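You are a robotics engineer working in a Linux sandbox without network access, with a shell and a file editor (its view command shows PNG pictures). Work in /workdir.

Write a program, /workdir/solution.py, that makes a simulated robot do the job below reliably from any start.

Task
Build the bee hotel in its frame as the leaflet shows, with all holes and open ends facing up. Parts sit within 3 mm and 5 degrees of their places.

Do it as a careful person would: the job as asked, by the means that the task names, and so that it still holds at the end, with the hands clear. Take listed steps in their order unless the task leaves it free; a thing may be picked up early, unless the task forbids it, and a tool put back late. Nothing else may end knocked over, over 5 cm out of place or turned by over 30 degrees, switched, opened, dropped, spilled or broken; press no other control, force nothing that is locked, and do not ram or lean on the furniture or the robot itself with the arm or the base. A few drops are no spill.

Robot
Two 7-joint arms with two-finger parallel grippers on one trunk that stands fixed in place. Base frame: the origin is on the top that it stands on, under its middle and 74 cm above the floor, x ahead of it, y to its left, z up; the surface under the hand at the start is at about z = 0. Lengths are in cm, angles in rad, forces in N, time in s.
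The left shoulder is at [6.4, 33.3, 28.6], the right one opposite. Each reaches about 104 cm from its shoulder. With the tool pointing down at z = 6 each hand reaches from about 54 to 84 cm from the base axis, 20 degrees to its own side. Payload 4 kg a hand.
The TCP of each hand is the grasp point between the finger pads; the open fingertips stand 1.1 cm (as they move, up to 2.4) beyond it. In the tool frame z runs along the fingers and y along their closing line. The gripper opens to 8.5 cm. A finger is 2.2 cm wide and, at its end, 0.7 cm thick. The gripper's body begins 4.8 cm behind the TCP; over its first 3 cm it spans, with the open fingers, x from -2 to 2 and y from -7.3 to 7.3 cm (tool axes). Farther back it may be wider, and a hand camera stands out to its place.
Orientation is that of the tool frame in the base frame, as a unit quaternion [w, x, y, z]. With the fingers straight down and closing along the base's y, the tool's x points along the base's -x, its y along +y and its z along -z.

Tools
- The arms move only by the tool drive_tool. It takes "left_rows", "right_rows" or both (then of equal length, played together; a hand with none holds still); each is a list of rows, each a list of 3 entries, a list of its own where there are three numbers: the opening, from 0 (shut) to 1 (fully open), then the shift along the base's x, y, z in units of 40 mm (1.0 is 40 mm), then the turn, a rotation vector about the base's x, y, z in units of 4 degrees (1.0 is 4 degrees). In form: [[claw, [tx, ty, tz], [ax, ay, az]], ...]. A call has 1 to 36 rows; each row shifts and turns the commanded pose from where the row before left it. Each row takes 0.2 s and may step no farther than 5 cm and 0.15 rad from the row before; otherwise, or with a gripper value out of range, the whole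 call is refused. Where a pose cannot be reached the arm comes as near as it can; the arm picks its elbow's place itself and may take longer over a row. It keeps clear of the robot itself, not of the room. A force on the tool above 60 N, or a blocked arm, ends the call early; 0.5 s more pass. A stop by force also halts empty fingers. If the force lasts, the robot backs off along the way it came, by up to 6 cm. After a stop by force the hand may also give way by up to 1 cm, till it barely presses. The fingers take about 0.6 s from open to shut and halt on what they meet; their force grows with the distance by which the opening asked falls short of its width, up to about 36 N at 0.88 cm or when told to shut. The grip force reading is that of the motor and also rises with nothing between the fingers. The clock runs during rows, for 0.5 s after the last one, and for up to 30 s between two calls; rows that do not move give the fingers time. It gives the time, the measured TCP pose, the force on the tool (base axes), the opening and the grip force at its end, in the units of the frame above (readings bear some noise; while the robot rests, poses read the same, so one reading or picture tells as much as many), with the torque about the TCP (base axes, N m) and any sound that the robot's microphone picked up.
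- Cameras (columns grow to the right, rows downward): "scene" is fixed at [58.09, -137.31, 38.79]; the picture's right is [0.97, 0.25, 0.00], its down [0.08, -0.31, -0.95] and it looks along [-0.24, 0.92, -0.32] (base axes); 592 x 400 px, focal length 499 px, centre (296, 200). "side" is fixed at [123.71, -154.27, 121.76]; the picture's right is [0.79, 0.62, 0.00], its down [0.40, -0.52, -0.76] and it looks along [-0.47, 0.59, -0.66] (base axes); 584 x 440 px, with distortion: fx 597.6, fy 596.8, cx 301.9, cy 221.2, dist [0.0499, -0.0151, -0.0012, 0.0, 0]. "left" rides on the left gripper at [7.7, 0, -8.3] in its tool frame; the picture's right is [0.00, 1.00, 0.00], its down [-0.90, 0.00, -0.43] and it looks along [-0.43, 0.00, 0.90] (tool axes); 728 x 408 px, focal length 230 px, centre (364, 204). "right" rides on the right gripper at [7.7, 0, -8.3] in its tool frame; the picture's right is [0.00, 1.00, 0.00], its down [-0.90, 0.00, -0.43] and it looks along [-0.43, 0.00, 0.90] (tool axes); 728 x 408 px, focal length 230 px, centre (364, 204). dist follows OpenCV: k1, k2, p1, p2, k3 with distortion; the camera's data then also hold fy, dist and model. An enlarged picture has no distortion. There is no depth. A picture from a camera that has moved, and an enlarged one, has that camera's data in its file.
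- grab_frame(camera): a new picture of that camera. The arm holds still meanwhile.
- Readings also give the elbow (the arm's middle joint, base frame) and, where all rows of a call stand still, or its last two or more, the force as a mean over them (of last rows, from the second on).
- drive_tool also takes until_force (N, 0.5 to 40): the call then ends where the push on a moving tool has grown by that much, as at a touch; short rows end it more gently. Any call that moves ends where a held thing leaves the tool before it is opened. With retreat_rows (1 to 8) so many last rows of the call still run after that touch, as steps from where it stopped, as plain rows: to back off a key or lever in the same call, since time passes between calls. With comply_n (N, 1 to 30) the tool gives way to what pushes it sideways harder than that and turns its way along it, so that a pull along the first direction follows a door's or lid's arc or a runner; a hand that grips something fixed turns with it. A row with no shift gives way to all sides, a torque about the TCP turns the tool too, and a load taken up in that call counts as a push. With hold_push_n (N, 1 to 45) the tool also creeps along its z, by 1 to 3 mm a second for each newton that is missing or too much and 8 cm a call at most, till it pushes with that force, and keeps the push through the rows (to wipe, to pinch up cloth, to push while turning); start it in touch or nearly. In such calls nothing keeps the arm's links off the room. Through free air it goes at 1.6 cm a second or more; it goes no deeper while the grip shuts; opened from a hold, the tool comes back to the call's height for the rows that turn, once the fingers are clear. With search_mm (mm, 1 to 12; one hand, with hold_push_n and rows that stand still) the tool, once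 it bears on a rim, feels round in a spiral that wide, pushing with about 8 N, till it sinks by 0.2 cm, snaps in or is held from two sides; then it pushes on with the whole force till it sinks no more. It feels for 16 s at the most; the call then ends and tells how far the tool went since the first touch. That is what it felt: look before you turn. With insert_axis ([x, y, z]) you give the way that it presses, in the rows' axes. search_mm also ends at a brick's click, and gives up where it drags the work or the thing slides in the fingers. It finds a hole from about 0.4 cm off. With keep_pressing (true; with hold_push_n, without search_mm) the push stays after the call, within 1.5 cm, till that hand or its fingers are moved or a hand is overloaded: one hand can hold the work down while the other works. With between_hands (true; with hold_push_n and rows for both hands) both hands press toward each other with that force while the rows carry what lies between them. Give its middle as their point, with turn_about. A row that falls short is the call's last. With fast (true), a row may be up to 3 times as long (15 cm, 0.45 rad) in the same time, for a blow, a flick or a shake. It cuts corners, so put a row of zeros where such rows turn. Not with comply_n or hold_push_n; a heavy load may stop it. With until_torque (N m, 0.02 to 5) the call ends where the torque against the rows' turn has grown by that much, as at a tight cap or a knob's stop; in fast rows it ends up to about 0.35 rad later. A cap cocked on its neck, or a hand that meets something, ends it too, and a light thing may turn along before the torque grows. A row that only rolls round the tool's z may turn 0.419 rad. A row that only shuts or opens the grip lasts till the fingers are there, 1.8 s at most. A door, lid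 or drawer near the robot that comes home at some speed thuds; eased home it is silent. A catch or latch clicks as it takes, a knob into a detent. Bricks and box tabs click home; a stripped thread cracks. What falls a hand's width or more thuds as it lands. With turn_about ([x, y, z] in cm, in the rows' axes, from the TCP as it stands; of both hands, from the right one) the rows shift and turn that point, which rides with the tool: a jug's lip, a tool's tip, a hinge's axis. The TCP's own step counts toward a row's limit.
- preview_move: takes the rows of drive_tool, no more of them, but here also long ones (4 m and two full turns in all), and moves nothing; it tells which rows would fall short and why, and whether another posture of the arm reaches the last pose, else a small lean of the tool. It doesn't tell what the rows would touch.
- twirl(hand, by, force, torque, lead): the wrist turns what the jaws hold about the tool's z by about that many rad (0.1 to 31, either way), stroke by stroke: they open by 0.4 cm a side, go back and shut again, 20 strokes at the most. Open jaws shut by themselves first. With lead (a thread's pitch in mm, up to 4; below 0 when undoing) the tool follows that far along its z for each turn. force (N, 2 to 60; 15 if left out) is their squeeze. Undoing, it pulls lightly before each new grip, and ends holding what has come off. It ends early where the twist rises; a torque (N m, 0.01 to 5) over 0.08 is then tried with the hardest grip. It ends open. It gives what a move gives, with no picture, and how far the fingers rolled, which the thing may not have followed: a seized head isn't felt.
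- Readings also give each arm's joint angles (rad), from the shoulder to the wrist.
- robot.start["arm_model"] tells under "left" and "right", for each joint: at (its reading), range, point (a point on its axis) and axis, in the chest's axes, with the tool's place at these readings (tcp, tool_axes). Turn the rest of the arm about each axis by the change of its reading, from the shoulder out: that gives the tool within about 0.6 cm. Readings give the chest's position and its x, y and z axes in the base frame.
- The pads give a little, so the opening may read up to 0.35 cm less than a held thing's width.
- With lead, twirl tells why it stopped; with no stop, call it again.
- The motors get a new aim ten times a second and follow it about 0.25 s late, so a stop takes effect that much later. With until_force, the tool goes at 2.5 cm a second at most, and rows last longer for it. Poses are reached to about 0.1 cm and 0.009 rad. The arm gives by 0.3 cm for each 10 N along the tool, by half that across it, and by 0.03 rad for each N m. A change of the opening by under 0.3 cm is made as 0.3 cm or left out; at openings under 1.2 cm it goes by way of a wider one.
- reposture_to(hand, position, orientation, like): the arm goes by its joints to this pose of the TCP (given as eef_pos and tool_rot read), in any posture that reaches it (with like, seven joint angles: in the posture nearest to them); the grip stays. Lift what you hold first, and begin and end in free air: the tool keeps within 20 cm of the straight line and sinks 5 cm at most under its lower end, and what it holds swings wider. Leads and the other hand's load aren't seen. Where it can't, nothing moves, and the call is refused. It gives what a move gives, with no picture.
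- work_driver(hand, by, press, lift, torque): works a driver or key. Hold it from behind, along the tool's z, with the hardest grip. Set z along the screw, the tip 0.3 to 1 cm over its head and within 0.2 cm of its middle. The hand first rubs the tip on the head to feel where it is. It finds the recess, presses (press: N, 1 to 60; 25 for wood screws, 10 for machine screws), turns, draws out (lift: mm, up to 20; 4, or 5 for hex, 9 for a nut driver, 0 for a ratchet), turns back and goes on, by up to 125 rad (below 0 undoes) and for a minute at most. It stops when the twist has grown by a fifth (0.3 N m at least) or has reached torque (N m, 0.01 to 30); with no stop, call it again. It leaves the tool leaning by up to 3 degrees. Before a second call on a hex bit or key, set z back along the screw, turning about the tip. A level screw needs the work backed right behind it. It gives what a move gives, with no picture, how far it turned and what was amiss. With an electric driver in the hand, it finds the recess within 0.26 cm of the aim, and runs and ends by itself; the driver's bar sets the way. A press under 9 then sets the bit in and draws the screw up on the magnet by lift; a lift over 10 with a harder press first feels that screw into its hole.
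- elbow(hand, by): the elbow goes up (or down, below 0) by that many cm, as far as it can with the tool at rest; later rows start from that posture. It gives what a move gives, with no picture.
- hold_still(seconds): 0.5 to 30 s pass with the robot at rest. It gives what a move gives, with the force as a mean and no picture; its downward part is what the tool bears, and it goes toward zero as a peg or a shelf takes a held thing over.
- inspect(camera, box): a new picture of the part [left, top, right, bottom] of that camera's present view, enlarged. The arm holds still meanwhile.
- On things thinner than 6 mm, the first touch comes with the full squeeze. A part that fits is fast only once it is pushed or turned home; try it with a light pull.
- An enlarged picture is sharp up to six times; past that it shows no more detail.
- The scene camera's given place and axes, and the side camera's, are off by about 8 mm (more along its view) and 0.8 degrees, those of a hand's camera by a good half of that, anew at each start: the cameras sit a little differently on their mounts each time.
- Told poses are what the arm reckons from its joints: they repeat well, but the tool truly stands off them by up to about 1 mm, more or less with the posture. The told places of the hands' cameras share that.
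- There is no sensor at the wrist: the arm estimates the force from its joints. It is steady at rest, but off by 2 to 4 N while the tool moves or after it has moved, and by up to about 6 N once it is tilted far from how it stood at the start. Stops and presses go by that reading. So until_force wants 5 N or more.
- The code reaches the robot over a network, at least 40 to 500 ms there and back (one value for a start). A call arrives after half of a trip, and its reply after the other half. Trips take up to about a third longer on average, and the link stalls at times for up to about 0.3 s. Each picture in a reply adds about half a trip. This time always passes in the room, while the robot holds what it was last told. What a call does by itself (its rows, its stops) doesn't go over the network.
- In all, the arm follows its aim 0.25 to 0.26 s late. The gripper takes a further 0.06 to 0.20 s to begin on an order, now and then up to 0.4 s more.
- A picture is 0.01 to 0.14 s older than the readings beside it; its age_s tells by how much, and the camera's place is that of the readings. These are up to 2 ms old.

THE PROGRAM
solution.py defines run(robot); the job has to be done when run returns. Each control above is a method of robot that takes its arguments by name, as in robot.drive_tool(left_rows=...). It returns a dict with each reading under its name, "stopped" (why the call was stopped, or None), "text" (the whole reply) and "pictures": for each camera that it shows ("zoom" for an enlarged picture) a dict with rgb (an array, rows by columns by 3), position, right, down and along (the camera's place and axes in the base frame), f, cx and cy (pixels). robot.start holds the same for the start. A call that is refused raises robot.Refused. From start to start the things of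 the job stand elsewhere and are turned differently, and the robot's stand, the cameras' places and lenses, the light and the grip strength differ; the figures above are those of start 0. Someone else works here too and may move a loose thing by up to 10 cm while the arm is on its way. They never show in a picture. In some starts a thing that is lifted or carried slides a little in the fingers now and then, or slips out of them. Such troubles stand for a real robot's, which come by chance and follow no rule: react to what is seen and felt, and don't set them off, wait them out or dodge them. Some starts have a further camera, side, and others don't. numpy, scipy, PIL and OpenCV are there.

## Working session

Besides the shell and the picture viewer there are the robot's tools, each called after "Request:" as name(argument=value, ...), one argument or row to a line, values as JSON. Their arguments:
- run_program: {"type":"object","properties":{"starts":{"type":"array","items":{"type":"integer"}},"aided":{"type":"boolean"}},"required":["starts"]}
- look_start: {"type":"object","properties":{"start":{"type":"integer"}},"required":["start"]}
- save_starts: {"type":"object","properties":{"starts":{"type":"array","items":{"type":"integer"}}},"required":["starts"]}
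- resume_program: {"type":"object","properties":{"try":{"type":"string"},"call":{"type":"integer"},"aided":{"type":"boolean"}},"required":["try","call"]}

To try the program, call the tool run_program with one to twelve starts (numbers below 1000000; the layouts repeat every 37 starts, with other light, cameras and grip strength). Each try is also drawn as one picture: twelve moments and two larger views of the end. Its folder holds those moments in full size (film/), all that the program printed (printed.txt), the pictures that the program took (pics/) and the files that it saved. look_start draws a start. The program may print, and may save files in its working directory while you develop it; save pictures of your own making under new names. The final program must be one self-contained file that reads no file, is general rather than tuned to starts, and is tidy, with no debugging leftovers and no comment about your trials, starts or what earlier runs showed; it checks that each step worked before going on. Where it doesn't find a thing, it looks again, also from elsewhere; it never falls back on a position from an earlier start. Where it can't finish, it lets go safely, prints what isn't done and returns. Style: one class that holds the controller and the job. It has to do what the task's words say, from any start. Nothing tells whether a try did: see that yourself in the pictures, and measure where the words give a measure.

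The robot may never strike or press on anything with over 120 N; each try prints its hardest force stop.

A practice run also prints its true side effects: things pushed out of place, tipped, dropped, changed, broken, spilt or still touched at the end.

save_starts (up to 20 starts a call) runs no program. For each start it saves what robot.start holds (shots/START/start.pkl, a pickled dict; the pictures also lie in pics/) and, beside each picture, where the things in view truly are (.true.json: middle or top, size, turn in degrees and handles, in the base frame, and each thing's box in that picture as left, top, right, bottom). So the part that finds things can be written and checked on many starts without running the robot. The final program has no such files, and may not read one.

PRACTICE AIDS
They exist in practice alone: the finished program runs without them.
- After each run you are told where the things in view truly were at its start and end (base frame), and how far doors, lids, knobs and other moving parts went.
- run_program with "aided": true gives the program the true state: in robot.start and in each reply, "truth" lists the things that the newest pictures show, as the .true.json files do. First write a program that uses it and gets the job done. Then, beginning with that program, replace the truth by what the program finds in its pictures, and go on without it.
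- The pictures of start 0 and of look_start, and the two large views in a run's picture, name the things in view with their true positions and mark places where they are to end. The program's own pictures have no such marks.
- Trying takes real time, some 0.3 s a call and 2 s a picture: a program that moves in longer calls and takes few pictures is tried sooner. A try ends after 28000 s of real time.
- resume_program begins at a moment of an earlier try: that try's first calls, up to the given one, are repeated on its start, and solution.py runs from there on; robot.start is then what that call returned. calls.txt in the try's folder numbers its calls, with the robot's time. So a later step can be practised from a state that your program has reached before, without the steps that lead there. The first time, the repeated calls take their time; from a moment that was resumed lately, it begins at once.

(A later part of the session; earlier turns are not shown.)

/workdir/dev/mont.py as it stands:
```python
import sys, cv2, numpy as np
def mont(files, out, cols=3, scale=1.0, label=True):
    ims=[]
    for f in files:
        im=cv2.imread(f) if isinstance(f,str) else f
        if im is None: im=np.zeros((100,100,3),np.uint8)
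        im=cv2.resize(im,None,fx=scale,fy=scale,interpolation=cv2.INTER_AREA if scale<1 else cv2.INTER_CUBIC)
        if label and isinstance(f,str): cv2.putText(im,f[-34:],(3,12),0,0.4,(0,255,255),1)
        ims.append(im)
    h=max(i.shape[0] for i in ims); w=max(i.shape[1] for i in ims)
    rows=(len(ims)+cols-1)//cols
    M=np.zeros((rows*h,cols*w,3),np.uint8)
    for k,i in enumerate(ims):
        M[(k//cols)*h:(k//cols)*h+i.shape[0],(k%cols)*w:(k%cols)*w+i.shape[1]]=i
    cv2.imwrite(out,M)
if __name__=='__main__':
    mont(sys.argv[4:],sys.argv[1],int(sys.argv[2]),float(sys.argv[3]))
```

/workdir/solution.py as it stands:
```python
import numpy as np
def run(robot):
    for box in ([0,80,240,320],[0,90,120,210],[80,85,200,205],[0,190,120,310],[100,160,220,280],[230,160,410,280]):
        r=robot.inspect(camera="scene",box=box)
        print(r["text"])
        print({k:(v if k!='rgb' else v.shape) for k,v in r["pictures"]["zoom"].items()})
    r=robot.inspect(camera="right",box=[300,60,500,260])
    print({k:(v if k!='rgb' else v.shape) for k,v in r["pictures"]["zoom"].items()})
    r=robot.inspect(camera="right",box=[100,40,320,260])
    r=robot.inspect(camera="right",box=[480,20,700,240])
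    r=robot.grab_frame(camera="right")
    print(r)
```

View /workdir/dev/m1.png

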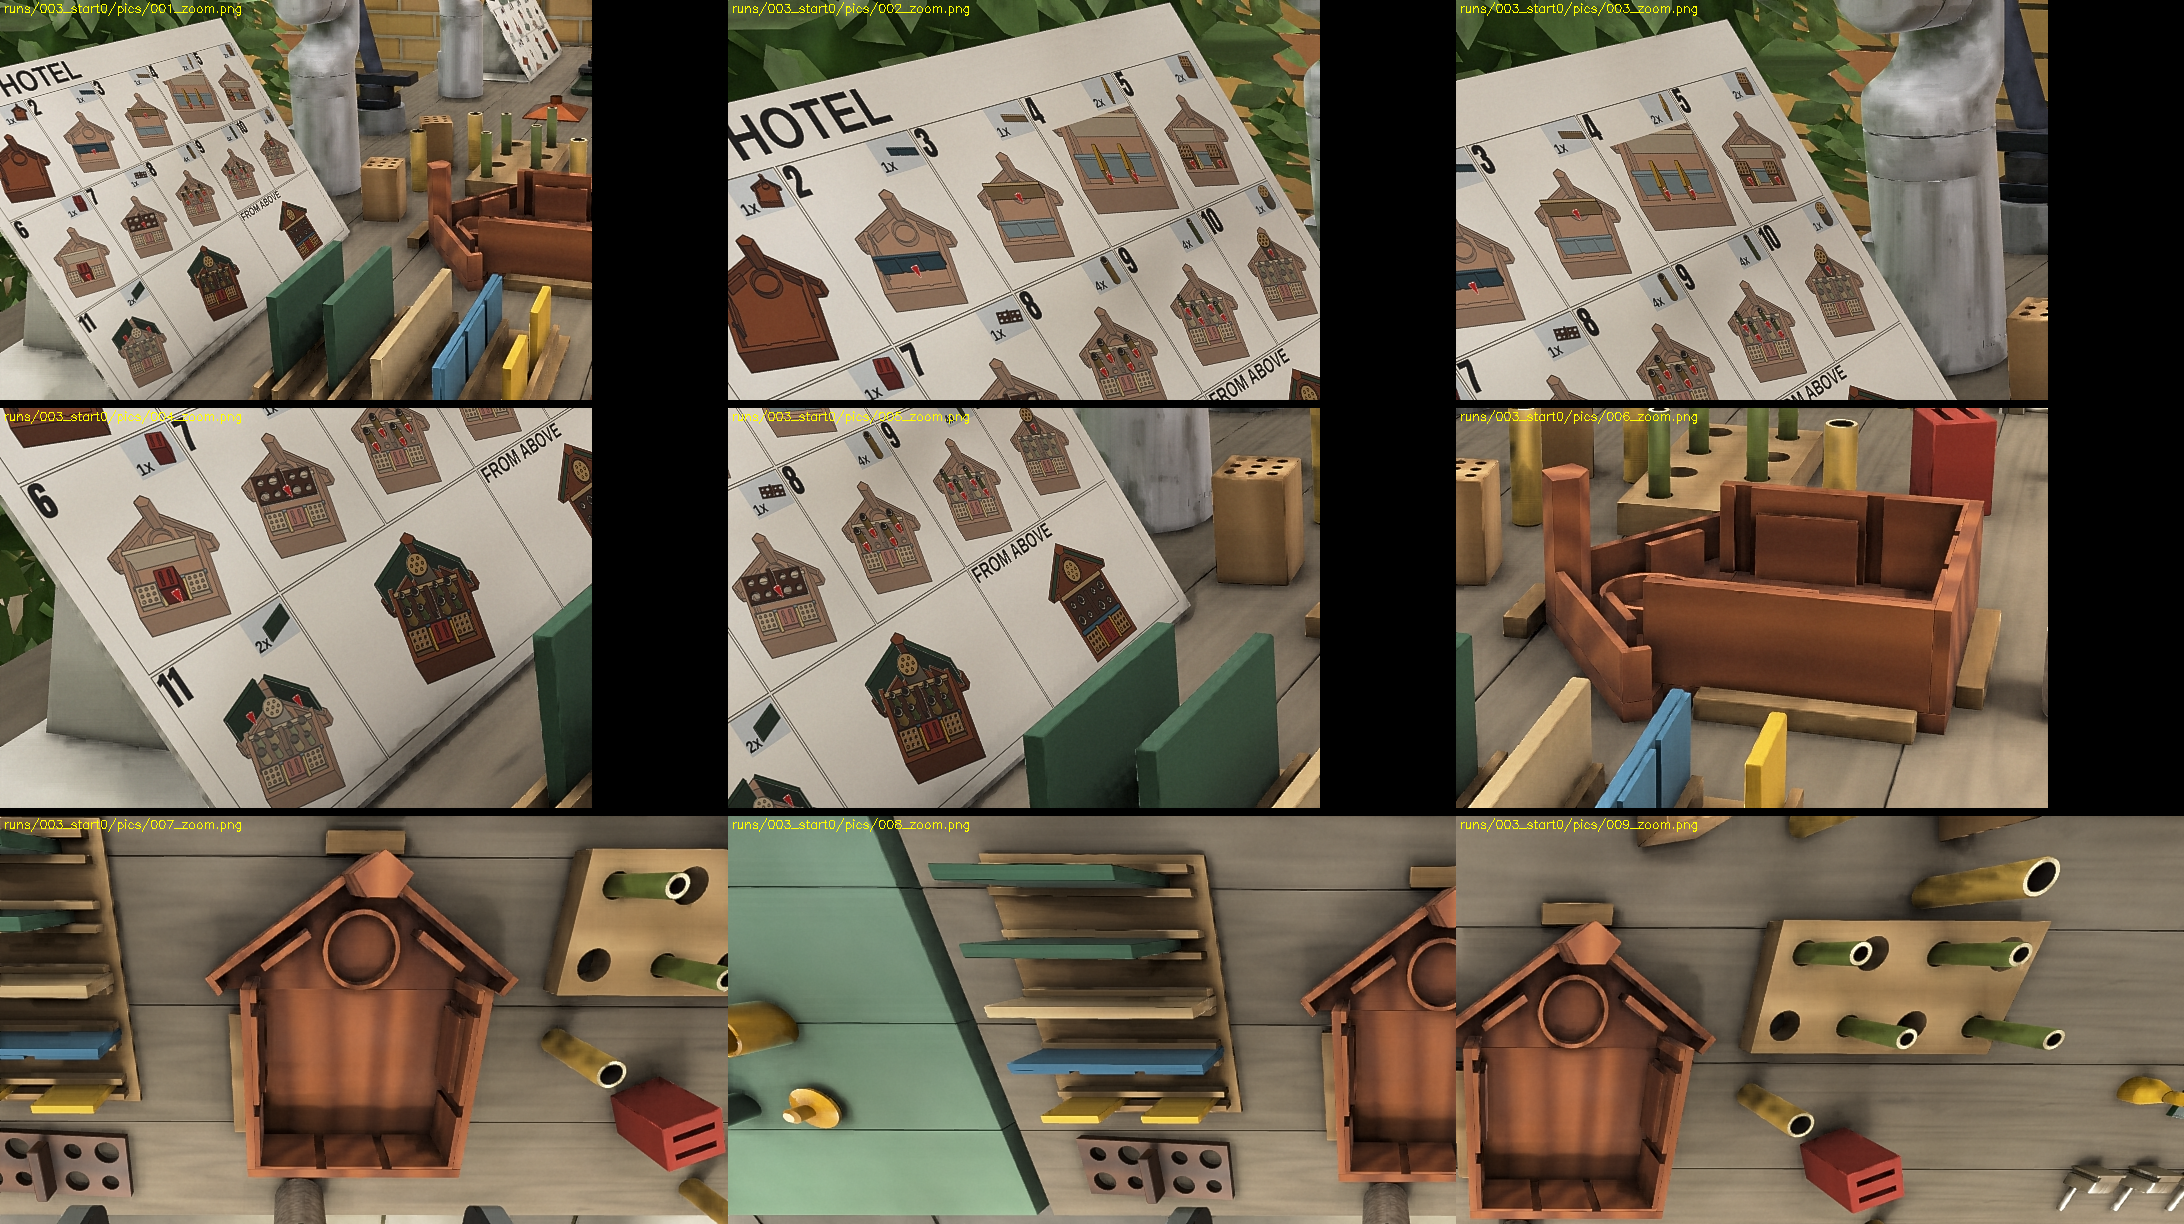

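View /workdir/runs/003_start0/film.png

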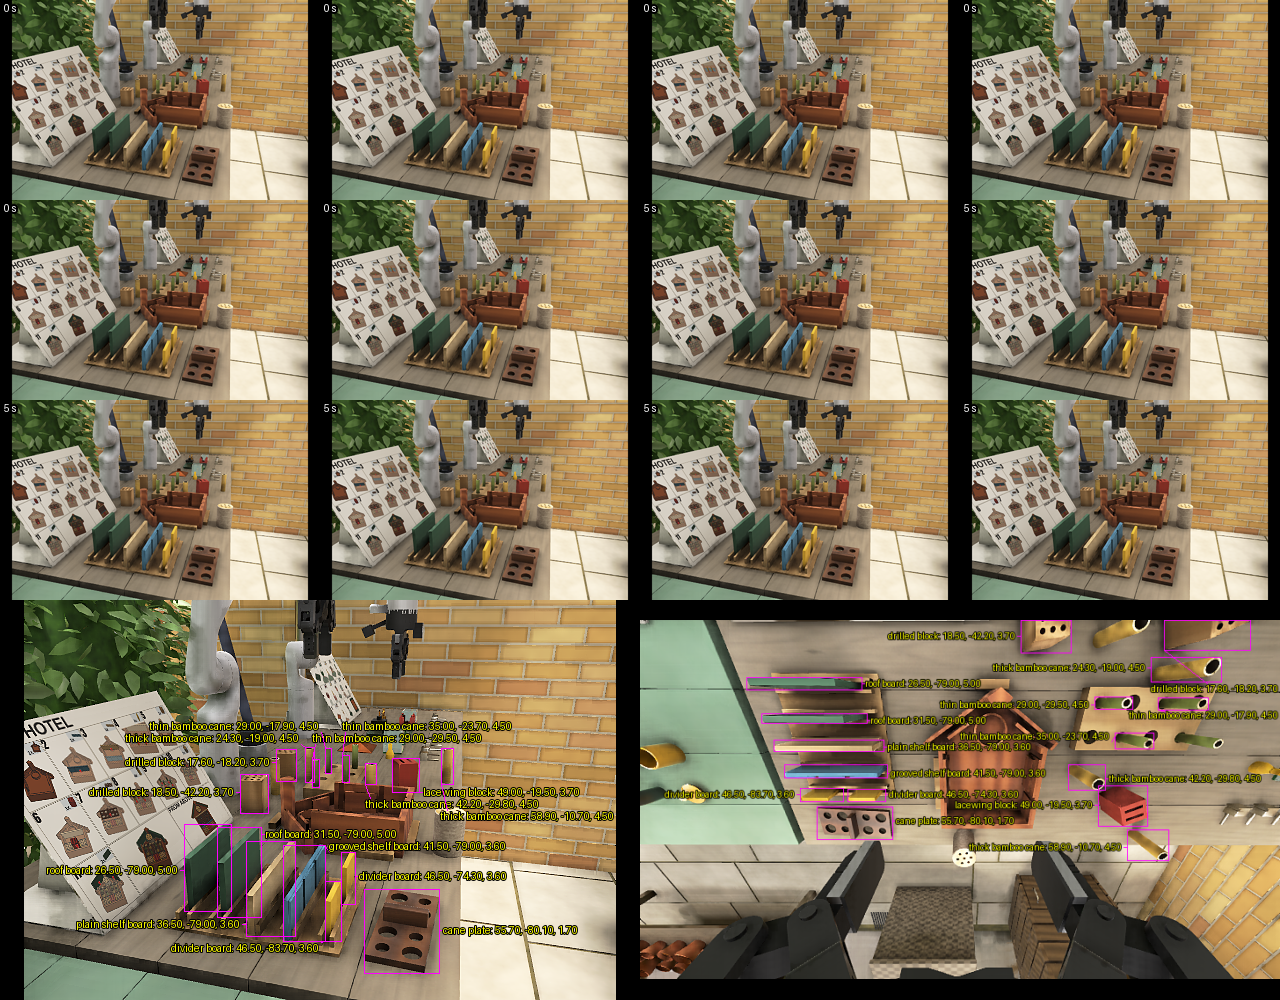

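```bash
cd /workdir; python3 - <<'EOF'
import pickle, json, numpy as np
np.set_printoptions(precision=2,suppress=True,linewidth=200)
for s in range(20):
    st=pickle.load(open(f'shots/{s}/start.pkl','rb'))
    th={}
    for c in st['pictures']:
        for t in json.load(open(f'shots/{s}/pics/000_{c}.true.json'))['things']:
            th[(t['name'],tuple(t['centre']))]=t
    print(s, 'L',st['left_eef_pos'],'R',st['right_eef_pos'], st['right_tool_rot'], 'f',st['pictures']['right']['f'], st['pictures']['right']['rgb'].shape, 'dist' in st['pictures']['right'], list(st['pictures']), st['chest position'])
    print('    ', '; '.join(f"{k[0][:5]} {k[1][0]:.1f},{k[1][1]:.1f},{k[1][2]} {t['yaw']:.0f}"+(f" T{t['tilt']}" if t['tilt'] else '') for k,t in sorted(th.items()) if s<3 or not ('board' in k[0] and 'grooved' not in k[0] or 'thin' in k[0])))
EOF
cat > dev/base.py <<'EOF'
import numpy as np, pickle, time
from scipy.spatial.transform import Rotation as Rot
np.set_printoptions(precision=3,suppress=True,linewidth=200)
DOWN=np.diag([-1.,1.,-1.])
def rz(a): return Rot.from_euler('z',a,degrees=True).as_matrix()
def ry(a): return Rot.from_euler('y',a,degrees=True).as_matrix()
def rx(a): return Rot.from_euler('x',a,degrees=True).as_matrix()
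class B:
    def __init__(s,robot):
        s.r=robot; s.last=robot.start; s.claw={'left':1.,'right':1.}; s.log=[]
    def pose(s,h='right'):
        q=s.last[h+'_tool_rot']
        return np.array(s.last[h+'_eef_pos'],float),Rot.from_quat([q[1],q[2],q[3],q[0]]).as_matrix()
    def rows(s,p,R,h='right',claw=None,step=3.0):
        p0,R0=s.pose(h)
        if claw is not None: s.claw[h]=claw
        d=np.array(p,float)-p0; w=Rot.from_matrix(R@R0.T).as_rotvec()
        n=int(max(1,np.ceil(np.linalg.norm(d)/step),np.ceil(np.linalg.norm(w)/0.13)))
        return [[s.claw[h],list(d/n/4),list(np.degrees(w)/n/4)]]*n
    def go(s,p,R,h='right',claw=None,step=3.0,**kw):
        rows=s.rows(p,R,h,claw,step)
        for i in range(0,len(rows),36):
            t=time.time()
            s.last=s.r.drive_tool(**{h+'_rows':rows[i:i+36]},**kw)
        q,Q=s.pose(h)
        print('go',np.array(p),'got',q,'rot err',np.degrees(Rot.from_matrix(Q@R.T).as_rotvec()),'stop',s.last['stopped'],'F',s.last[h+'_force'],'gap',s.last[h+'_finger_gap'],'J',s.last[h+'_joint angles'],list(s.last.get('pictures',{})),'t',s.last['t'],round(time.time()-t,1))
        return s.last
    def snap(s,tag,h='right',box=None):
        r=s.r.inspect(camera=h,box=[float(b) for b in box]) if box is not None else s.r.grab_frame(camera=h)
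        pic=list(r['pictures'].values())[0]
        s.log.append(dict(tag=tag,pic=pic,pose=s.pose(h) if h in('left','right') else None,gap=s.last.get(h+'_finger_gap')))
        return pic
    def save(s,name='log.pkl'):
        pickle.dump(s.log,open(name,'wb'))
EOF
cat dev/base.py > solution.py; cat >> solution.py <<'EOF'
def run(robot):
    b=B(robot)
    r=b.go([36,-60,35],DOWN)
    print(r['text']); print([k for k in r])
    R=ry(65)@DOWN
    rows=b.rows([38,-66,30],R)
    print(robot.preview_move(right_rows=rows)['text'])
    b.go([38,-66,30],R)
    b.snap('a')
    b.snap('b',box=[180,40,548,300])
    b.save()
EOF
```

```text
0 L [45.09, -9.05, 27.38] R [36.68, -55.05, 34.93] [0.001, 0.0, 1.0, 0.0] f 229.8 (408, 728, 3) False ['scene', 'right', 'left', 'side'] [-0.01, -0.01, 28.57]
     cane  55.7,-80.1,1.7 87; divid 46.5,-83.7,3.6 90; divid 46.5,-74.3,3.6 90; drill 17.6,-18.2,3.7 24; drill 18.5,-42.2,3.7 -82; groov 41.5,-79.0,3.6 90; lacew 49.0,-19.5,3.7 -154; plain 36.5,-79.0,3.6 90; roof  26.5,-79.0,5.0 90; roof  31.5,-79.0,5.0 90; thick 24.3,-19.0,4.5 -38; thick 42.2,-29.8,4.5 -79; thick 58.9,-10.7,4.5 53; thin  29.0,-29.5,4.5 90; thin  29.0,-17.9,4.5 90; thin  35.0,-23.7,4.5 90
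1 L [45.57, -6.38, 36.33] R [17.37, -66.01, 33.49] [0.0, 0.0, 1.0, 0.0] f 229.8 (408, 728, 3) False ['scene', 'right', 'left', 'side'] [0.02, -0.01, 28.56]
     cane  56.0,-72.7,1.7 91; divid 46.5,-83.7,3.6 90; divid 46.5,-74.3,3.6 90; drill 22.4,-41.8,3.7 -54; drill 42.9,-17.5,3.7 -143; groov 41.5,-79.0,3.6 90; lacew 18.8,-24.5,3.7 -101; plain 36.5,-79.0,3.6 90; roof  26.5,-79.0,5.0 90; roof  31.5,-79.0,5.0 90; thick 13.9,-42.9,4.5 -22; thick 52.9,-19.4,4.5 -109; thick 60.6,-15.6,4.5 109; thin  29.0,-29.5,4.5 90; thin  29.0,-17.9,4.5 90; thin  35.0,-23.7,4.5 90
2 L [45.64, -5.77, 36.32] R [6.81, -80.51, 28.33] [0.0, 0.001, 1.0, 0.0] f 229.8 (408, 728, 3) False ['scene', 'right', 'left', 'side'] [0.01, 0.03, 28.58]
     cane  45.5,-74.4,1.7 -94; divid 36.5,-83.7,3.6 90; divid 36.5,-74.3,3.6 90; drill 15.4,-2.6,3.7 -135; drill 35.6,-30.2,3.7 -88; groov 31.5,-79.0,3.6 90; lacew 35.7,-22.4,3.7 -126; plain 26.5,-79.0,3.6 90; roof  16.5,-79.0,5.0 90; roof  21.5,-79.0,5.0 90; thick 15.0,-11.9,4.5 11; thick 31.7,-8.3,4.5 -127; thick 46.8,-26.4,4.5 171; thin  19.0,-29.5,4.5 90; thin  19.0,-17.9,4.5 90; thin  25.0,-23.7,4.5 90
3 L [37.29, -5.11, 27.56] R [17.02, -66.24, 34.85] [0.0, 0.0, 1.0, 0.0] f 229.8 (408, 728, 3) False ['scene', 'right', 'left', 'side'] [0.0, 0.01, 28.59]
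     cane  55.7,-84.7,1.7 -97; drill 15.4,-36.4,3.7 -127; drill 23.1,-16.5,3.7 95; groov 41.5,-79.0,3.6 90; lacew 44.1,-0.9,3.7 153; thick 20.0,-59.3,4.5 -57; thick 42.4,-19.1,4.5 113; thick 48.9,-31.2,4.5 149
4 L [45.9, -2.98, 36.28] R [38.67, -48.52, 35.78] [0.001, 0.001, 1.0, 0.001] f 229.8 (408, 728, 3) False ['scene', 'right', 'left', 'side'] [-0.02, 0.01, 28.57]
     cane  56.6,-74.2,1.7 91; drill 41.4,-15.5,3.7 -138; drill 42.8,-23.6,3.7 -2; groov 41.5,-79.0,3.6 90; lacew 20.2,-12.5,3.7 171; thick 13.8,-33.1,4.5 -112; thick 52.7,-21.8,4.5 62; thick 54.6,-33.4,4.5 99
5 L [45.5, -6.65, 36.3] R [39.58, -53.95, 34.98] [-0.001, -0.001, 1.0, 0.0] f 229.8 (408, 728, 3) False ['scene', 'right', 'left', 'side'] [-0.03, 0.0, 28.57]
     cane  57.4,-79.2,1.7 -92; drill 24.0,-3.4,3.7 -126; drill 45.9,-23.7,3.7 -127; groov 41.5,-79.0,3.6 90; lacew 41.4,-14.4,3.7 -46; thick 23.6,-38.2,4.5 82; thick 38.6,-3.2,4.5 143; thick 57.4,-38.7,4.5 -79
6 L [53.87, -7.12, 32.05] R [7.03, -80.55, 29.92] [0.0, 0.0, 1.0, 0.0] f 229.8 (408, 728, 3) False ['scene', 'right', 'left', 'side'] [-0.0, 0.01, 28.58]
     cane  51.5,-77.6,1.7 99; drill 17.6,-33.2,3.7 79; drill 34.6,-6.6,3.7 -67; groov 36.5,-84.0,3.6 90; lacew 11.6,-21.1,3.7 -120; thick 15.4,-42.4,4.5 -160; thick 34.0,-34.0,4.5 -135; thick 40.0,-25.8,4.5 -64
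7 L [45.25, -8.17, 31.65] R [20.61, -78.09, 28.52] [0.0, 0.0, 1.0, 0.0] f 229.8 (408, 728, 3) False ['scene', 'right', 'left', 'side'] [-0.01, 0.01, 28.56]
     cane  55.6,-82.6,1.7 96; drill 19.5,-24.1,3.7 -31; drill 58.1,-39.4,3.7 52; groov 41.5,-79.0,3.6 90; lacew 41.2,-20.6,3.7 -102; thick 12.5,-28.6,4.5 -166; thick 35.0,-7.9,4.5 -16; thick 43.9,-9.2,4.5 57
8 L [36.9, -7.39, 34.47] R [17.23, -66.16, 35.29] [0.001, -0.001, 1.0, -0.001] f 229.8 (408, 728, 3) False ['scene', 'right', 'left', 'side'] [-0.01, -0.01, 28.58]
     cane  54.9,-74.7,1.7 -109; drill 42.7,-2.7,3.7 152; drill 57.6,-37.9,3.7 -77; groov 41.5,-79.0,3.6 90; lacew 16.9,-21.7,3.7 96; thick 10.2,-39.9,4.5 9; thick 23.1,-24.7,4.5 119; thick 38.9,-26.5,4.5 177
9 L [45.97, -1.47, 36.34] R [16.63, -66.28, 32.25] [-0.001, 0.0, 1.0, -0.001] f 229.8 (408, 728, 3) False ['scene', 'right', 'left', 'side'] [-0.01, -0.02, 28.58]
     cane  45.6,-82.5,1.7 80; drill 42.4,-13.7,3.7 28; drill 47.9,-38.2,3.7 114; groov 31.5,-79.0,3.6 90; lacew 35.3,-30.5,3.7 0; thick 13.6,-26.5,4.5 -70; thick 30.8,-20.1,4.5 -66; thick 34.7,-4.9,4.5 13
10 L [45.99, -0.78, 36.28] R [20.61, -78.13, 29.61] [0.0, 0.0, 1.0, 0.0] f 229.8 (408, 728, 3) False ['scene', 'right', 'left', 'side'] [-0.01, -0.02, 28.57]
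     cane  55.6,-78.3,1.7 97; drill 15.3,-42.4,3.7 48; drill 30.7,-11.5,3.7 19; groov 41.5,-84.0,3.6 90; lacew 48.0,-12.1,3.7 169; thick 35.1,-38.3,4.5 20; thick 55.8,-34.4,4.5 96; thick 56.4,-47.1,4.5 11
11 L [45.93, -2.02, 36.3] R [20.84, -78.17, 30.14] [0.0, -0.001, 1.0, -0.001] f 229.8 (408, 728, 3) False ['scene', 'right', 'left', 'side'] [-0.0, -0.02, 28.58]
     cane  55.7,-78.2,1.7 90; drill 17.3,-39.1,3.7 164; drill 21.9,-3.5,3.7 -55; groov 41.5,-79.0,3.6 90; lacew 18.4,-28.2,3.7 -22; thick 11.5,-26.6,4.5 -6; thick 39.4,-16.4,4.5 -167; thick 42.1,-22.8,4.5 116
12 L [45.85, -3.05, 36.37] R [20.96, -78.12, 29.2] [0.0, 0.001, 1.0, 0.0] f 229.8 (408, 728, 3) False ['scene', 'right', 'left', 'side'] [0.01, -0.03, 28.6]
     cane  55.8,-75.3,1.7 102; drill 20.0,-37.4,3.7 -176; drill 50.1,-27.7,3.7 112; groov 41.5,-79.0,3.6 90; lacew 17.3,-28.7,3.7 162; thick 22.1,-8.5,4.5 -111; thick 24.4,-27.1,4.5 -164; thick 38.9,-8.4,4.5 8
13 L [54.28, -2.09, 28.63] R [20.92, -78.17, 26.59] [0.0, 0.0, 1.0, 0.0] f 229.8 (408, 728, 3) False ['scene', 'right', 'left', 'side'] [-0.01, -0.01, 28.58]
     cane  55.7,-81.7,1.7 99; drill 23.3,-26.4,3.7 81; drill 56.0,-24.3,3.7 -13; groov 41.5,-79.0,3.6 90; lacew 56.8,-9.3,3.7 -56; thick 14.6,-23.4,4.5 177; thick 42.2,-28.9,4.5 51; thick 48.0,-26.7,4.5 32
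14 L [45.84, -3.24, 36.32] R [6.43, -80.17, 30.82] [-0.001, 0.002, 1.0, -0.001] f 229.8 (408, 728, 3) False ['scene', 'right', 'left', 'side'] [0.0, -0.0, 28.58]
     cane  44.0,-80.8,1.7 92; drill 36.3,-24.8,3.7 -127; drill 37.3,-35.3,3.7 121; groov 31.5,-84.0,3.6 90; lacew 19.3,-7.9,3.7 -112; thick 4.9,-41.0,4.5 -43; thick 12.9,-37.3,4.5 100; thick 48.8,-39.2,4.5 -155
15 L [54.2, -3.86, 29.52] R [20.85, -78.17, 29.36] [0.0, 0.0, 1.0, 0.0] f 229.8 (408, 728, 3) False ['scene', 'right', 'left', 'side'] [0.02, -0.01, 28.56]
     cane  51.4,-77.6,1.7 97; drill 35.6,-6.2,3.7 -83; drill 43.7,-20.1,3.7 -36; groov 36.5,-74.0,3.6 90; lacew 40.3,5.6,3.7 -99; thick 16.5,-41.7,4.5 151; thick 17.0,-19.9,4.5 -129; thick 19.4,-5.2,4.5 -61
16 L [45.85, -3.79, 36.12] R [20.57, -78.1, 28.13] [0.0, 0.0, 1.0, 0.0] f 229.8 (408, 728, 3) False ['scene', 'right', 'left', 'side'] [-0.0, 0.01, 28.6]
     cane  51.8,-69.3,1.7 96; drill 6.3,-20.4,3.7 16; drill 39.5,0.0,3.7 121; groov 36.5,-74.0,3.6 90; lacew 43.3,-16.8,3.7 -104; thick 15.5,-49.6,4.5 87; thick 42.1,-26.5,4.5 54; thick 51.5,-16.6,4.5 137
17 L [53.58, -9.14, 25.61] R [20.82, -78.15, 30.24] [0.0, 0.0, 1.0, 0.0] f 229.8 (408, 728, 3) False ['scene', 'right', 'left', 'side'] [0.01, 0.0, 28.57]
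     cane  52.3,-76.1,1.7 92; drill 6.1,-22.0,3.7 164; drill 46.4,-16.7,3.7 -74; groov 36.5,-79.0,3.6 90; lacew 37.1,-16.6,3.7 101; thick 17.8,-27.6,4.5 -56; thick 18.1,-14.2,4.5 -80; thick 31.2,-33.3,4.5 -113
18 L [45.29, -8.32, 31.24] R [20.57, -78.12, 29.33] [0.0, 0.0, 1.0, 0.0] f 229.8 (408, 728, 3) False ['scene', 'right', 'left', 'side'] [0.01, -0.01, 28.57]
     cane  56.0,-75.4,1.7 -86; drill 41.8,-30.8,3.7 10; drill 49.7,-29.1,3.7 95; groov 41.5,-79.0,3.6 90; lacew 54.3,-13.7,3.7 -51; thick 40.9,1.0,4.5 -9; thick 43.0,-7.9,4.5 -74; thick 53.3,-22.6,4.5 -13
19 L [45.95, -2.77, 36.28] R [20.92, -78.17, 29.31] [0.0, -0.001, 1.0, 0.0] f 229.8 (408, 728, 3) False ['scene', 'right', 'left', 'side'] [-0.01, 0.0, 28.58]
     cane  55.5,-84.7,1.7 -76; drill 23.0,-24.5,3.7 -42; drill 56.5,-31.5,3.7 -102; groov 41.5,-79.0,3.6 90; lacew 57.7,-23.0,3.7 -37; thick 18.4,-13.6,4.5 50; thick 42.6,-5.7,4.5 119; thick 44.8,-27.5,4.5 33
```

Request:
run_program(
  starts=[0],
)

```text
start 0: the program ran to its end; ended at 5 s after 5 calls; force stops 0; side effects: none; picture: runs/004_start0/film.png
truly, at the start (base frame, cm): grooved shelf board middle [41.5, -79.0, 3.6], turned 90.0 degrees; plain shelf board middle [36.5, -79.0, 3.6], turned 90.0 degrees; divider board middle [46.5, -83.7, 3.6], turned 90.0 degrees; drilled block middle [17.6, -18.2, 3.7], turned 24.0 degrees; roof board middle [31.5, -79.0, 5.0], turned 90.0 degrees; divider board middle [46.5, -74.3, 3.6], turned 90.0 degrees; drilled block middle [18.5, -42.2, 3.7], turned -82.0 degrees; roof board middle [26.5, -79.0, 5.0], turned 90.0 degrees; lacewing block middle [49.0, -19.5, 3.7], turned -154.0 degrees; cane plate middle [55.7, -80.1, 1.7], turned 87.0 degrees; thick bamboo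 cane middle [42.2, -29.8, 4.5], turned -79.0 degrees; thin bamboo cane middle [29.0, -29.5, 4.5], turned 90.0 degrees; thin bamboo cane middle [35.0, -23.7, 4.5], turned 90.0 degrees; thick bamboo cane middle [24.3, -19.0, 4.5], turned -38.0 degrees; thick bamboo cane middle [58.9, -10.7, 4.5], turned 53.0 degrees; thin bamboo cane middle [29.0, -17.9, 4.5], turned 90.0 degrees
truly, at the end (base frame, cm): grooved shelf board middle [41.5, -79.0, 3.6], turned 90.0 degrees; plain shelf board middle [36.5, -79.0, 3.6], turned 90.0 degrees; divider board middle [46.5, -83.7, 3.6], turned 90.0 degrees; drilled block middle [17.6, -18.2, 3.7], turned 24.0 degrees; roof board middle [31.5, -79.0, 5.0], turned 90.0 degrees; divider board middle [46.5, -74.3, 3.6], turned 90.0 degrees; drilled block middle [18.5, -42.2, 3.7], turned -82.0 degrees; roof board middle [26.5, -79.0, 5.0], turned 90.0 degrees; lacewing block middle [49.0, -19.5, 3.7], turned -154.0 degrees; cane plate middle [55.7, -80.1, 1.7], turned 87.0 degrees; thick bamboo cane middle [42.2, -29.8, 4.5], turned -79.0 degrees; thin bamboo cane middle [29.0, -29.5, 4.5], turned 90.0 degrees; thin bamboo cane middle [35.0, -23.7, 4.5], turned 90.0 degrees; thick bamboo cane middle [24.3, -19.0, 4.5], turned -38.0 degrees; thick bamboo cane middle [58.9, -10.7, 4.5], turned 53.0 degrees; thin bamboo cane middle [29.0, -17.9, 4.5], turned 90.0 degrees
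go [ 36 -60  35] got [ 35.96 -60.03  35.02] rot err [ 0.     0.    -0.115] stop None F [0.2, -2.8, -1.0] gap 8.53 J [-0.368, 0.225, 0.478, 1.484, -0.103, 1.459, -2.295] [] t 1.3 1.2
t: 1.3
left_eef_pos: [45.09, -9.06, 27.39]
left_tool_rot: [0.0, 0.0, 1.0, -0.001]
left_force: [-0.2, 0.1, 0.1]
left_ft_torque: [-0.01, -0.05, 0.0]
left_finger_gap: 8.53
left_grip_force: 0.1
left_joint angles: [0.895, 0.668, 0.162, 1.009, -0.101, 1.47, 2.386]
left_elbow: [22.8, 12.91, 61.5]
right_eef_pos: [35.96, -60.03, 35.02]
right_tool_rot: [0.0, 0.001, 1.0, 0.0]
right_force: [0.2, -2.8, -1.0]
right_ft_torque: [0.32, -0.04, -0.07]
right_finger_gap: 8.53
right_grip_force: 0.1
right_joint angles: [-0.368, 0.225, 0.478, 1.484, -0.103, 1.459, -2.295]
right_elbow: [14.81, -37.11, 69.49]
right joints allow a turn about the tool's z of: [0.873, -5.585]
chest position: [-0.01, -0.01, 28.57]
chest axes: [[1.0, 0.0, 0.0], [0.0, 1.0, 0.0], [0.0, 0.0, 1.0]]
['stopped', 'text', 't', 'left_eef_pos', 'left_tool_rot', 'left_force', 'left_ft_torque', 'left_finger_gap', 'left_grip_force', 'left_joint angles', 'left_elbow', 'right_eef_pos', 'right_tool_rot', 'right_force', 'right_ft_torque', 'right_finger_gap', 'right_grip_force', 'right_joint angles', 'right_elbow', "right joints allow a turn about the tool's z of", 'chest position', 'chest axes', 'pictures']
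right hand would fall short: row 7, 8, 9 (row 7: joint 6 at its end (1 is at the shoulder); short by 0.6 cm and 0.087 rad; no clear posture reaches the last pose from here; it does with the tool turned by [-0.105, 0.0, 0.244] rad about the base axes)
go [ 38 -66  30] got [ 37.46 -64.18  31.45] rot err [  0.088 -18.843   0.353] stop None F [-0.4, -1.0, 2.7] gap 8.53 J [-0.246, 0.887, 0.752, 0.897, 0.072, 2.047, -2.182] [] t 4.0 2.5
```

```bash
cd /workdir; ls runs/004_start0 runs/004_start0/pics; python3 dev/mont.py dev/m1.png 2 1 runs/004_start0/pics/001*.png runs/004_start0/pics/002*.png
```

```text
runs/004_start0:
calls.txt
film
film.png
log.pkl
pics
printed.txt
solution.py

runs/004_start0/pics:
000_left.json
000_left.png
000_right.json
000_right.png
000_scene.json
000_scene.png
000_side.json
000_side.png
004_right.json
004_right.png
005_zoom.json
005_zoom.png[ WARN:0@0.010] global loadsave.cpp:275 findDecoder imread_('runs/004_start0/pics/001*.png'): can't open/read file: check file path/integrity
[ WARN:0@0.010] global loadsave.cpp:275 findDecoder imread_('runs/004_start0/pics/002*.png'): can't open/read file: check file path/integrity
```

View /workdir/dev/m1.png

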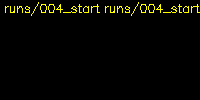

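```bash
cd /workdir; python3 dev/mont.py dev/m1.png 2 1 runs/004_start0/pics/004*.png runs/004_start0/pics/005*.png
```

```text
(no output)
```

View /workdir/dev/m1.png

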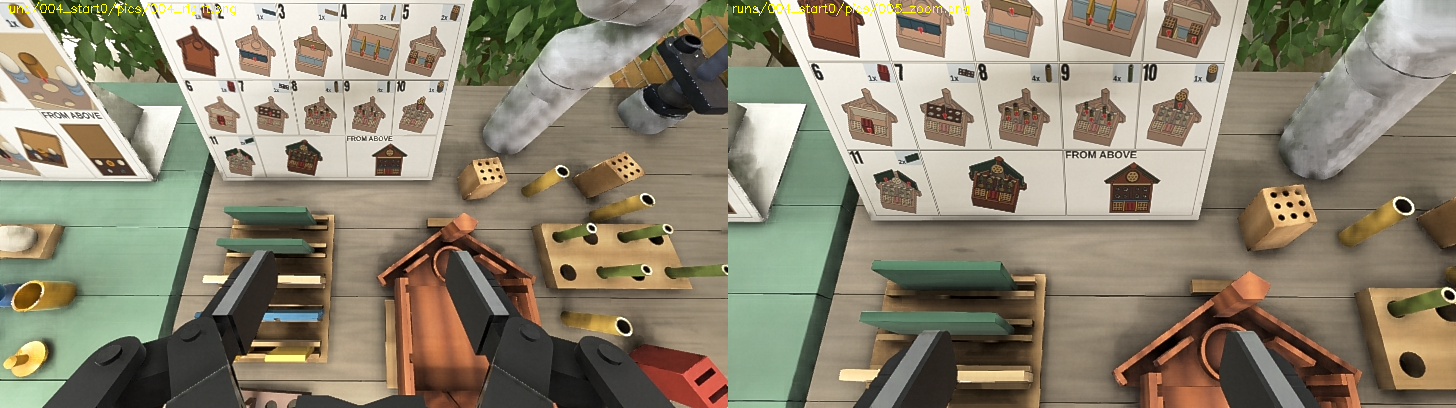

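```bash
cd /workdir; cat >> dev/base.py <<'EOF'
def proj(pic,P):
    d=np.asarray(P,float)-pic['position']; z=d@pic['along']
    return np.stack([pic['cx']+pic['f']*(d@pic['right'])/z,pic['cy']+pic['f']*(d@pic['down'])/z],-1)
def boxof(pic,P,m=3):
    u=proj(pic,P); lo=u.min(0)-m; hi=u.max(0)+m
    H,W=pic['rgb'].shape[:2]
    return [max(0,lo[0]),max(0,lo[1]),min(W,hi[0]),min(H,hi[1])]
def cube(c,s):
    return np.array([[c[0]+i*s[0]/2,c[1]+j*s[1]/2,c[2]+k*s[2]/2] for i in(-1,1) for j in(-1,1) for k in(-1,1)])
EOF
cat dev/base.py > solution.py; cat >> solution.py <<'EOF'
def run(robot):
    b=B(robot)
    b.go([36,-60,35],DOWN)
    b.go([30,-70,30],ry(52)@DOWN)
    p=b.snap('leaf')
    for y0,y1 in((0,75),(70,145),(130,205),(185,260)):
        for x0 in (170,295,420):
            b.snap('leafz',box=[x0,y0,x0+134,y1])
    b.save()
    for yaw in (0,90,180,270):
        R=rz(yaw)@DOWN
        c=np.array([40,-51.5,0])
        pos=c+R[:,0]*2+[0,0,24]
        b.go(pos,R)
        p=b.snap(f'f{yaw}')
        b.snap(f'f{yaw}z',box=boxof(p,cube([40,-51.5,3],[29,25,6])))
    b.save()
EOF
```

```text
(no output)
```

Request:
run_program(
  starts=[0],
)

```text
start 0: the program ran to its end; ended at 27 s after 27 calls; force stops 0; side effects: none; picture: runs/005_start0/film.png
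truly, at the start (base frame, cm): grooved shelf board middle [41.5, -79.0, 3.6], turned 90.0 degrees; plain shelf board middle [36.5, -79.0, 3.6], turned 90.0 degrees; divider board middle [46.5, -83.7, 3.6], turned 90.0 degrees; drilled block middle [17.6, -18.2, 3.7], turned 24.0 degrees; roof board middle [31.5, -79.0, 5.0], turned 90.0 degrees; divider board middle [46.5, -74.3, 3.6], turned 90.0 degrees; drilled block middle [18.5, -42.2, 3.7], turned -82.0 degrees; roof board middle [26.5, -79.0, 5.0], turned 90.0 degrees; lacewing block middle [49.0, -19.5, 3.7], turned -154.0 degrees; cane plate middle [55.7, -80.1, 1.7], turned 87.0 degrees; thick bamboo cane middle [42.2, -29.8, 4.5], turned -79.0 degrees; thin bamboo cane middle [29.0, -29.5, 4.5], turned 90.0 degrees; thin bamboo cane middle [35.0, -23.7, 4.5], turned 90.0 degrees; thick bamboo cane middle [24.3, -19.0, 4.5], turned -38.0 degrees; thick bamboo cane middle [58.9, -10.7, 4.5], turned 53.0 degrees; thin bamboo cane middle [29.0, -17.9, 4.5], turned 90.0 degrees
truly, at the end (base frame, cm): grooved shelf board middle [41.5, -79.0, 3.6], turned 90.0 degrees; plain shelf board middle [36.5, -79.0, 3.6], turned 90.0 degrees; divider board middle [46.5, -83.7, 3.6], turned 90.0 degrees; drilled block middle [17.6, -18.2, 3.7], turned 24.0 degrees; roof board middle [31.5, -79.0, 5.0], turned 90.0 degrees; divider board middle [46.5, -74.3, 3.6], turned 90.0 degrees; drilled block middle [18.5, -42.2, 3.7], turned -82.0 degrees; roof board middle [26.5, -79.0, 5.0], turned 90.0 degrees; lacewing block middle [49.0, -19.5, 3.7], turned -154.0 degrees; cane plate middle [55.7, -80.1, 1.7], turned 87.0 degrees; thick bamboo cane middle [42.2, -29.8, 4.5], turned -79.0 degrees; thin bamboo cane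 middle [29.0, -29.5, 4.5], turned 90.0 degrees; thin bamboo cane middle [35.0, -23.7, 4.5], turned 90.0 degrees; thick bamboo cane middle [24.3, -19.0, 4.5], turned -38.0 degrees; thick bamboo cane middle [58.9, -10.7, 4.5], turned 53.0 degrees; thin bamboo cane middle [29.0, -17.9, 4.5], turned 90.0 degrees
go [ 36 -60  35] got [ 35.96 -60.03  35.02] rot err [ 0.     0.    -0.115] stop None F [0.2, -2.8, -1.0] gap 8.53 J [-0.368, 0.225, 0.478, 1.484, -0.103, 1.459, -2.295] [] t 1.3 0.9
go [ 30 -70  30] got [ 30.11 -69.94  30.02] rot err [ 0.103  0.311 -0.05 ] stop None F [-0.8, -2.9, 2.6] gap 8.53 J [-0.407, 0.855, 0.572, 1.035, 0.291, 1.929, -2.18] [] t 3.6 1.5
go [ 38.  -51.5  24. ] got [ 37.93 -51.48  23.92] rot err [ 0.115 -0.229  0.229] stop None F [-1.2, -3.7, -2.1] gap 8.53 J [-0.175, 0.222, 0.436, 1.855, -0.108, 1.084, -2.487] [] t 12.3 2.3
go [ 40.  -53.5  24. ] got [ 40.1  -53.61  24.09] rot err [ 0.162 -0.    -0.162] stop None F [-0.3, -2.3, -1.8] gap 8.53 J [-0.398, 0.281, 0.194, 1.754, -0.061, 1.114, -0.962] [] t 16.6 2.8
go [ 42.  -51.5  24. ] got [ 42.01 -51.54  24.  ] rot err [ 0.115 -0.229  0.344] stop None F [-0.7, -2.4, -0.5] gap 8.53 J [-0.553, 0.298, -0.094, 1.731, 0.028, 1.112, 0.459] [] t 21.0 3.0
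go [ 40.  -49.5  24. ] got [ 40.03 -49.46  23.97] rot err [-0.162  0.    -0.162] stop None F [-1.4, -1.4, -1.1] gap 8.53 J [-0.787, 0.269, -0.422, 1.803, 0.124, 1.096, 1.89] [] t 25.5 3.2
```

```bash
cd /workdir; ls runs/005_start0/pics | grep png | tr '\n' ' '; python3 dev/mont.py dev/m1.png 3 0.85 runs/005_start0/pics/00[4-9]_zoom.png runs/005_start0/pics/01[0-5]_zoom.png;  python3 dev/mont.py dev/m2.png 2 1.3 runs/005_start0/pics/01[6-9]_zoom.png runs/005_start0/pics/02*_zoom.png
```

```text
000_left.png 000_right.png 000_scene.png 000_side.png 003_right.png 004_zoom.png 005_zoom.png 006_zoom.png 008_zoom.png 009_zoom.png 010_zoom.png 011_zoom.png 012_zoom.png 013_zoom.png 014_zoom.png 015_zoom.png 016_zoom.png 019_right.png 020_zoom.png 022_right.png 023_zoom.png 026_right.png 027_zoom.png 030_right.png 031_zoom.png 
```

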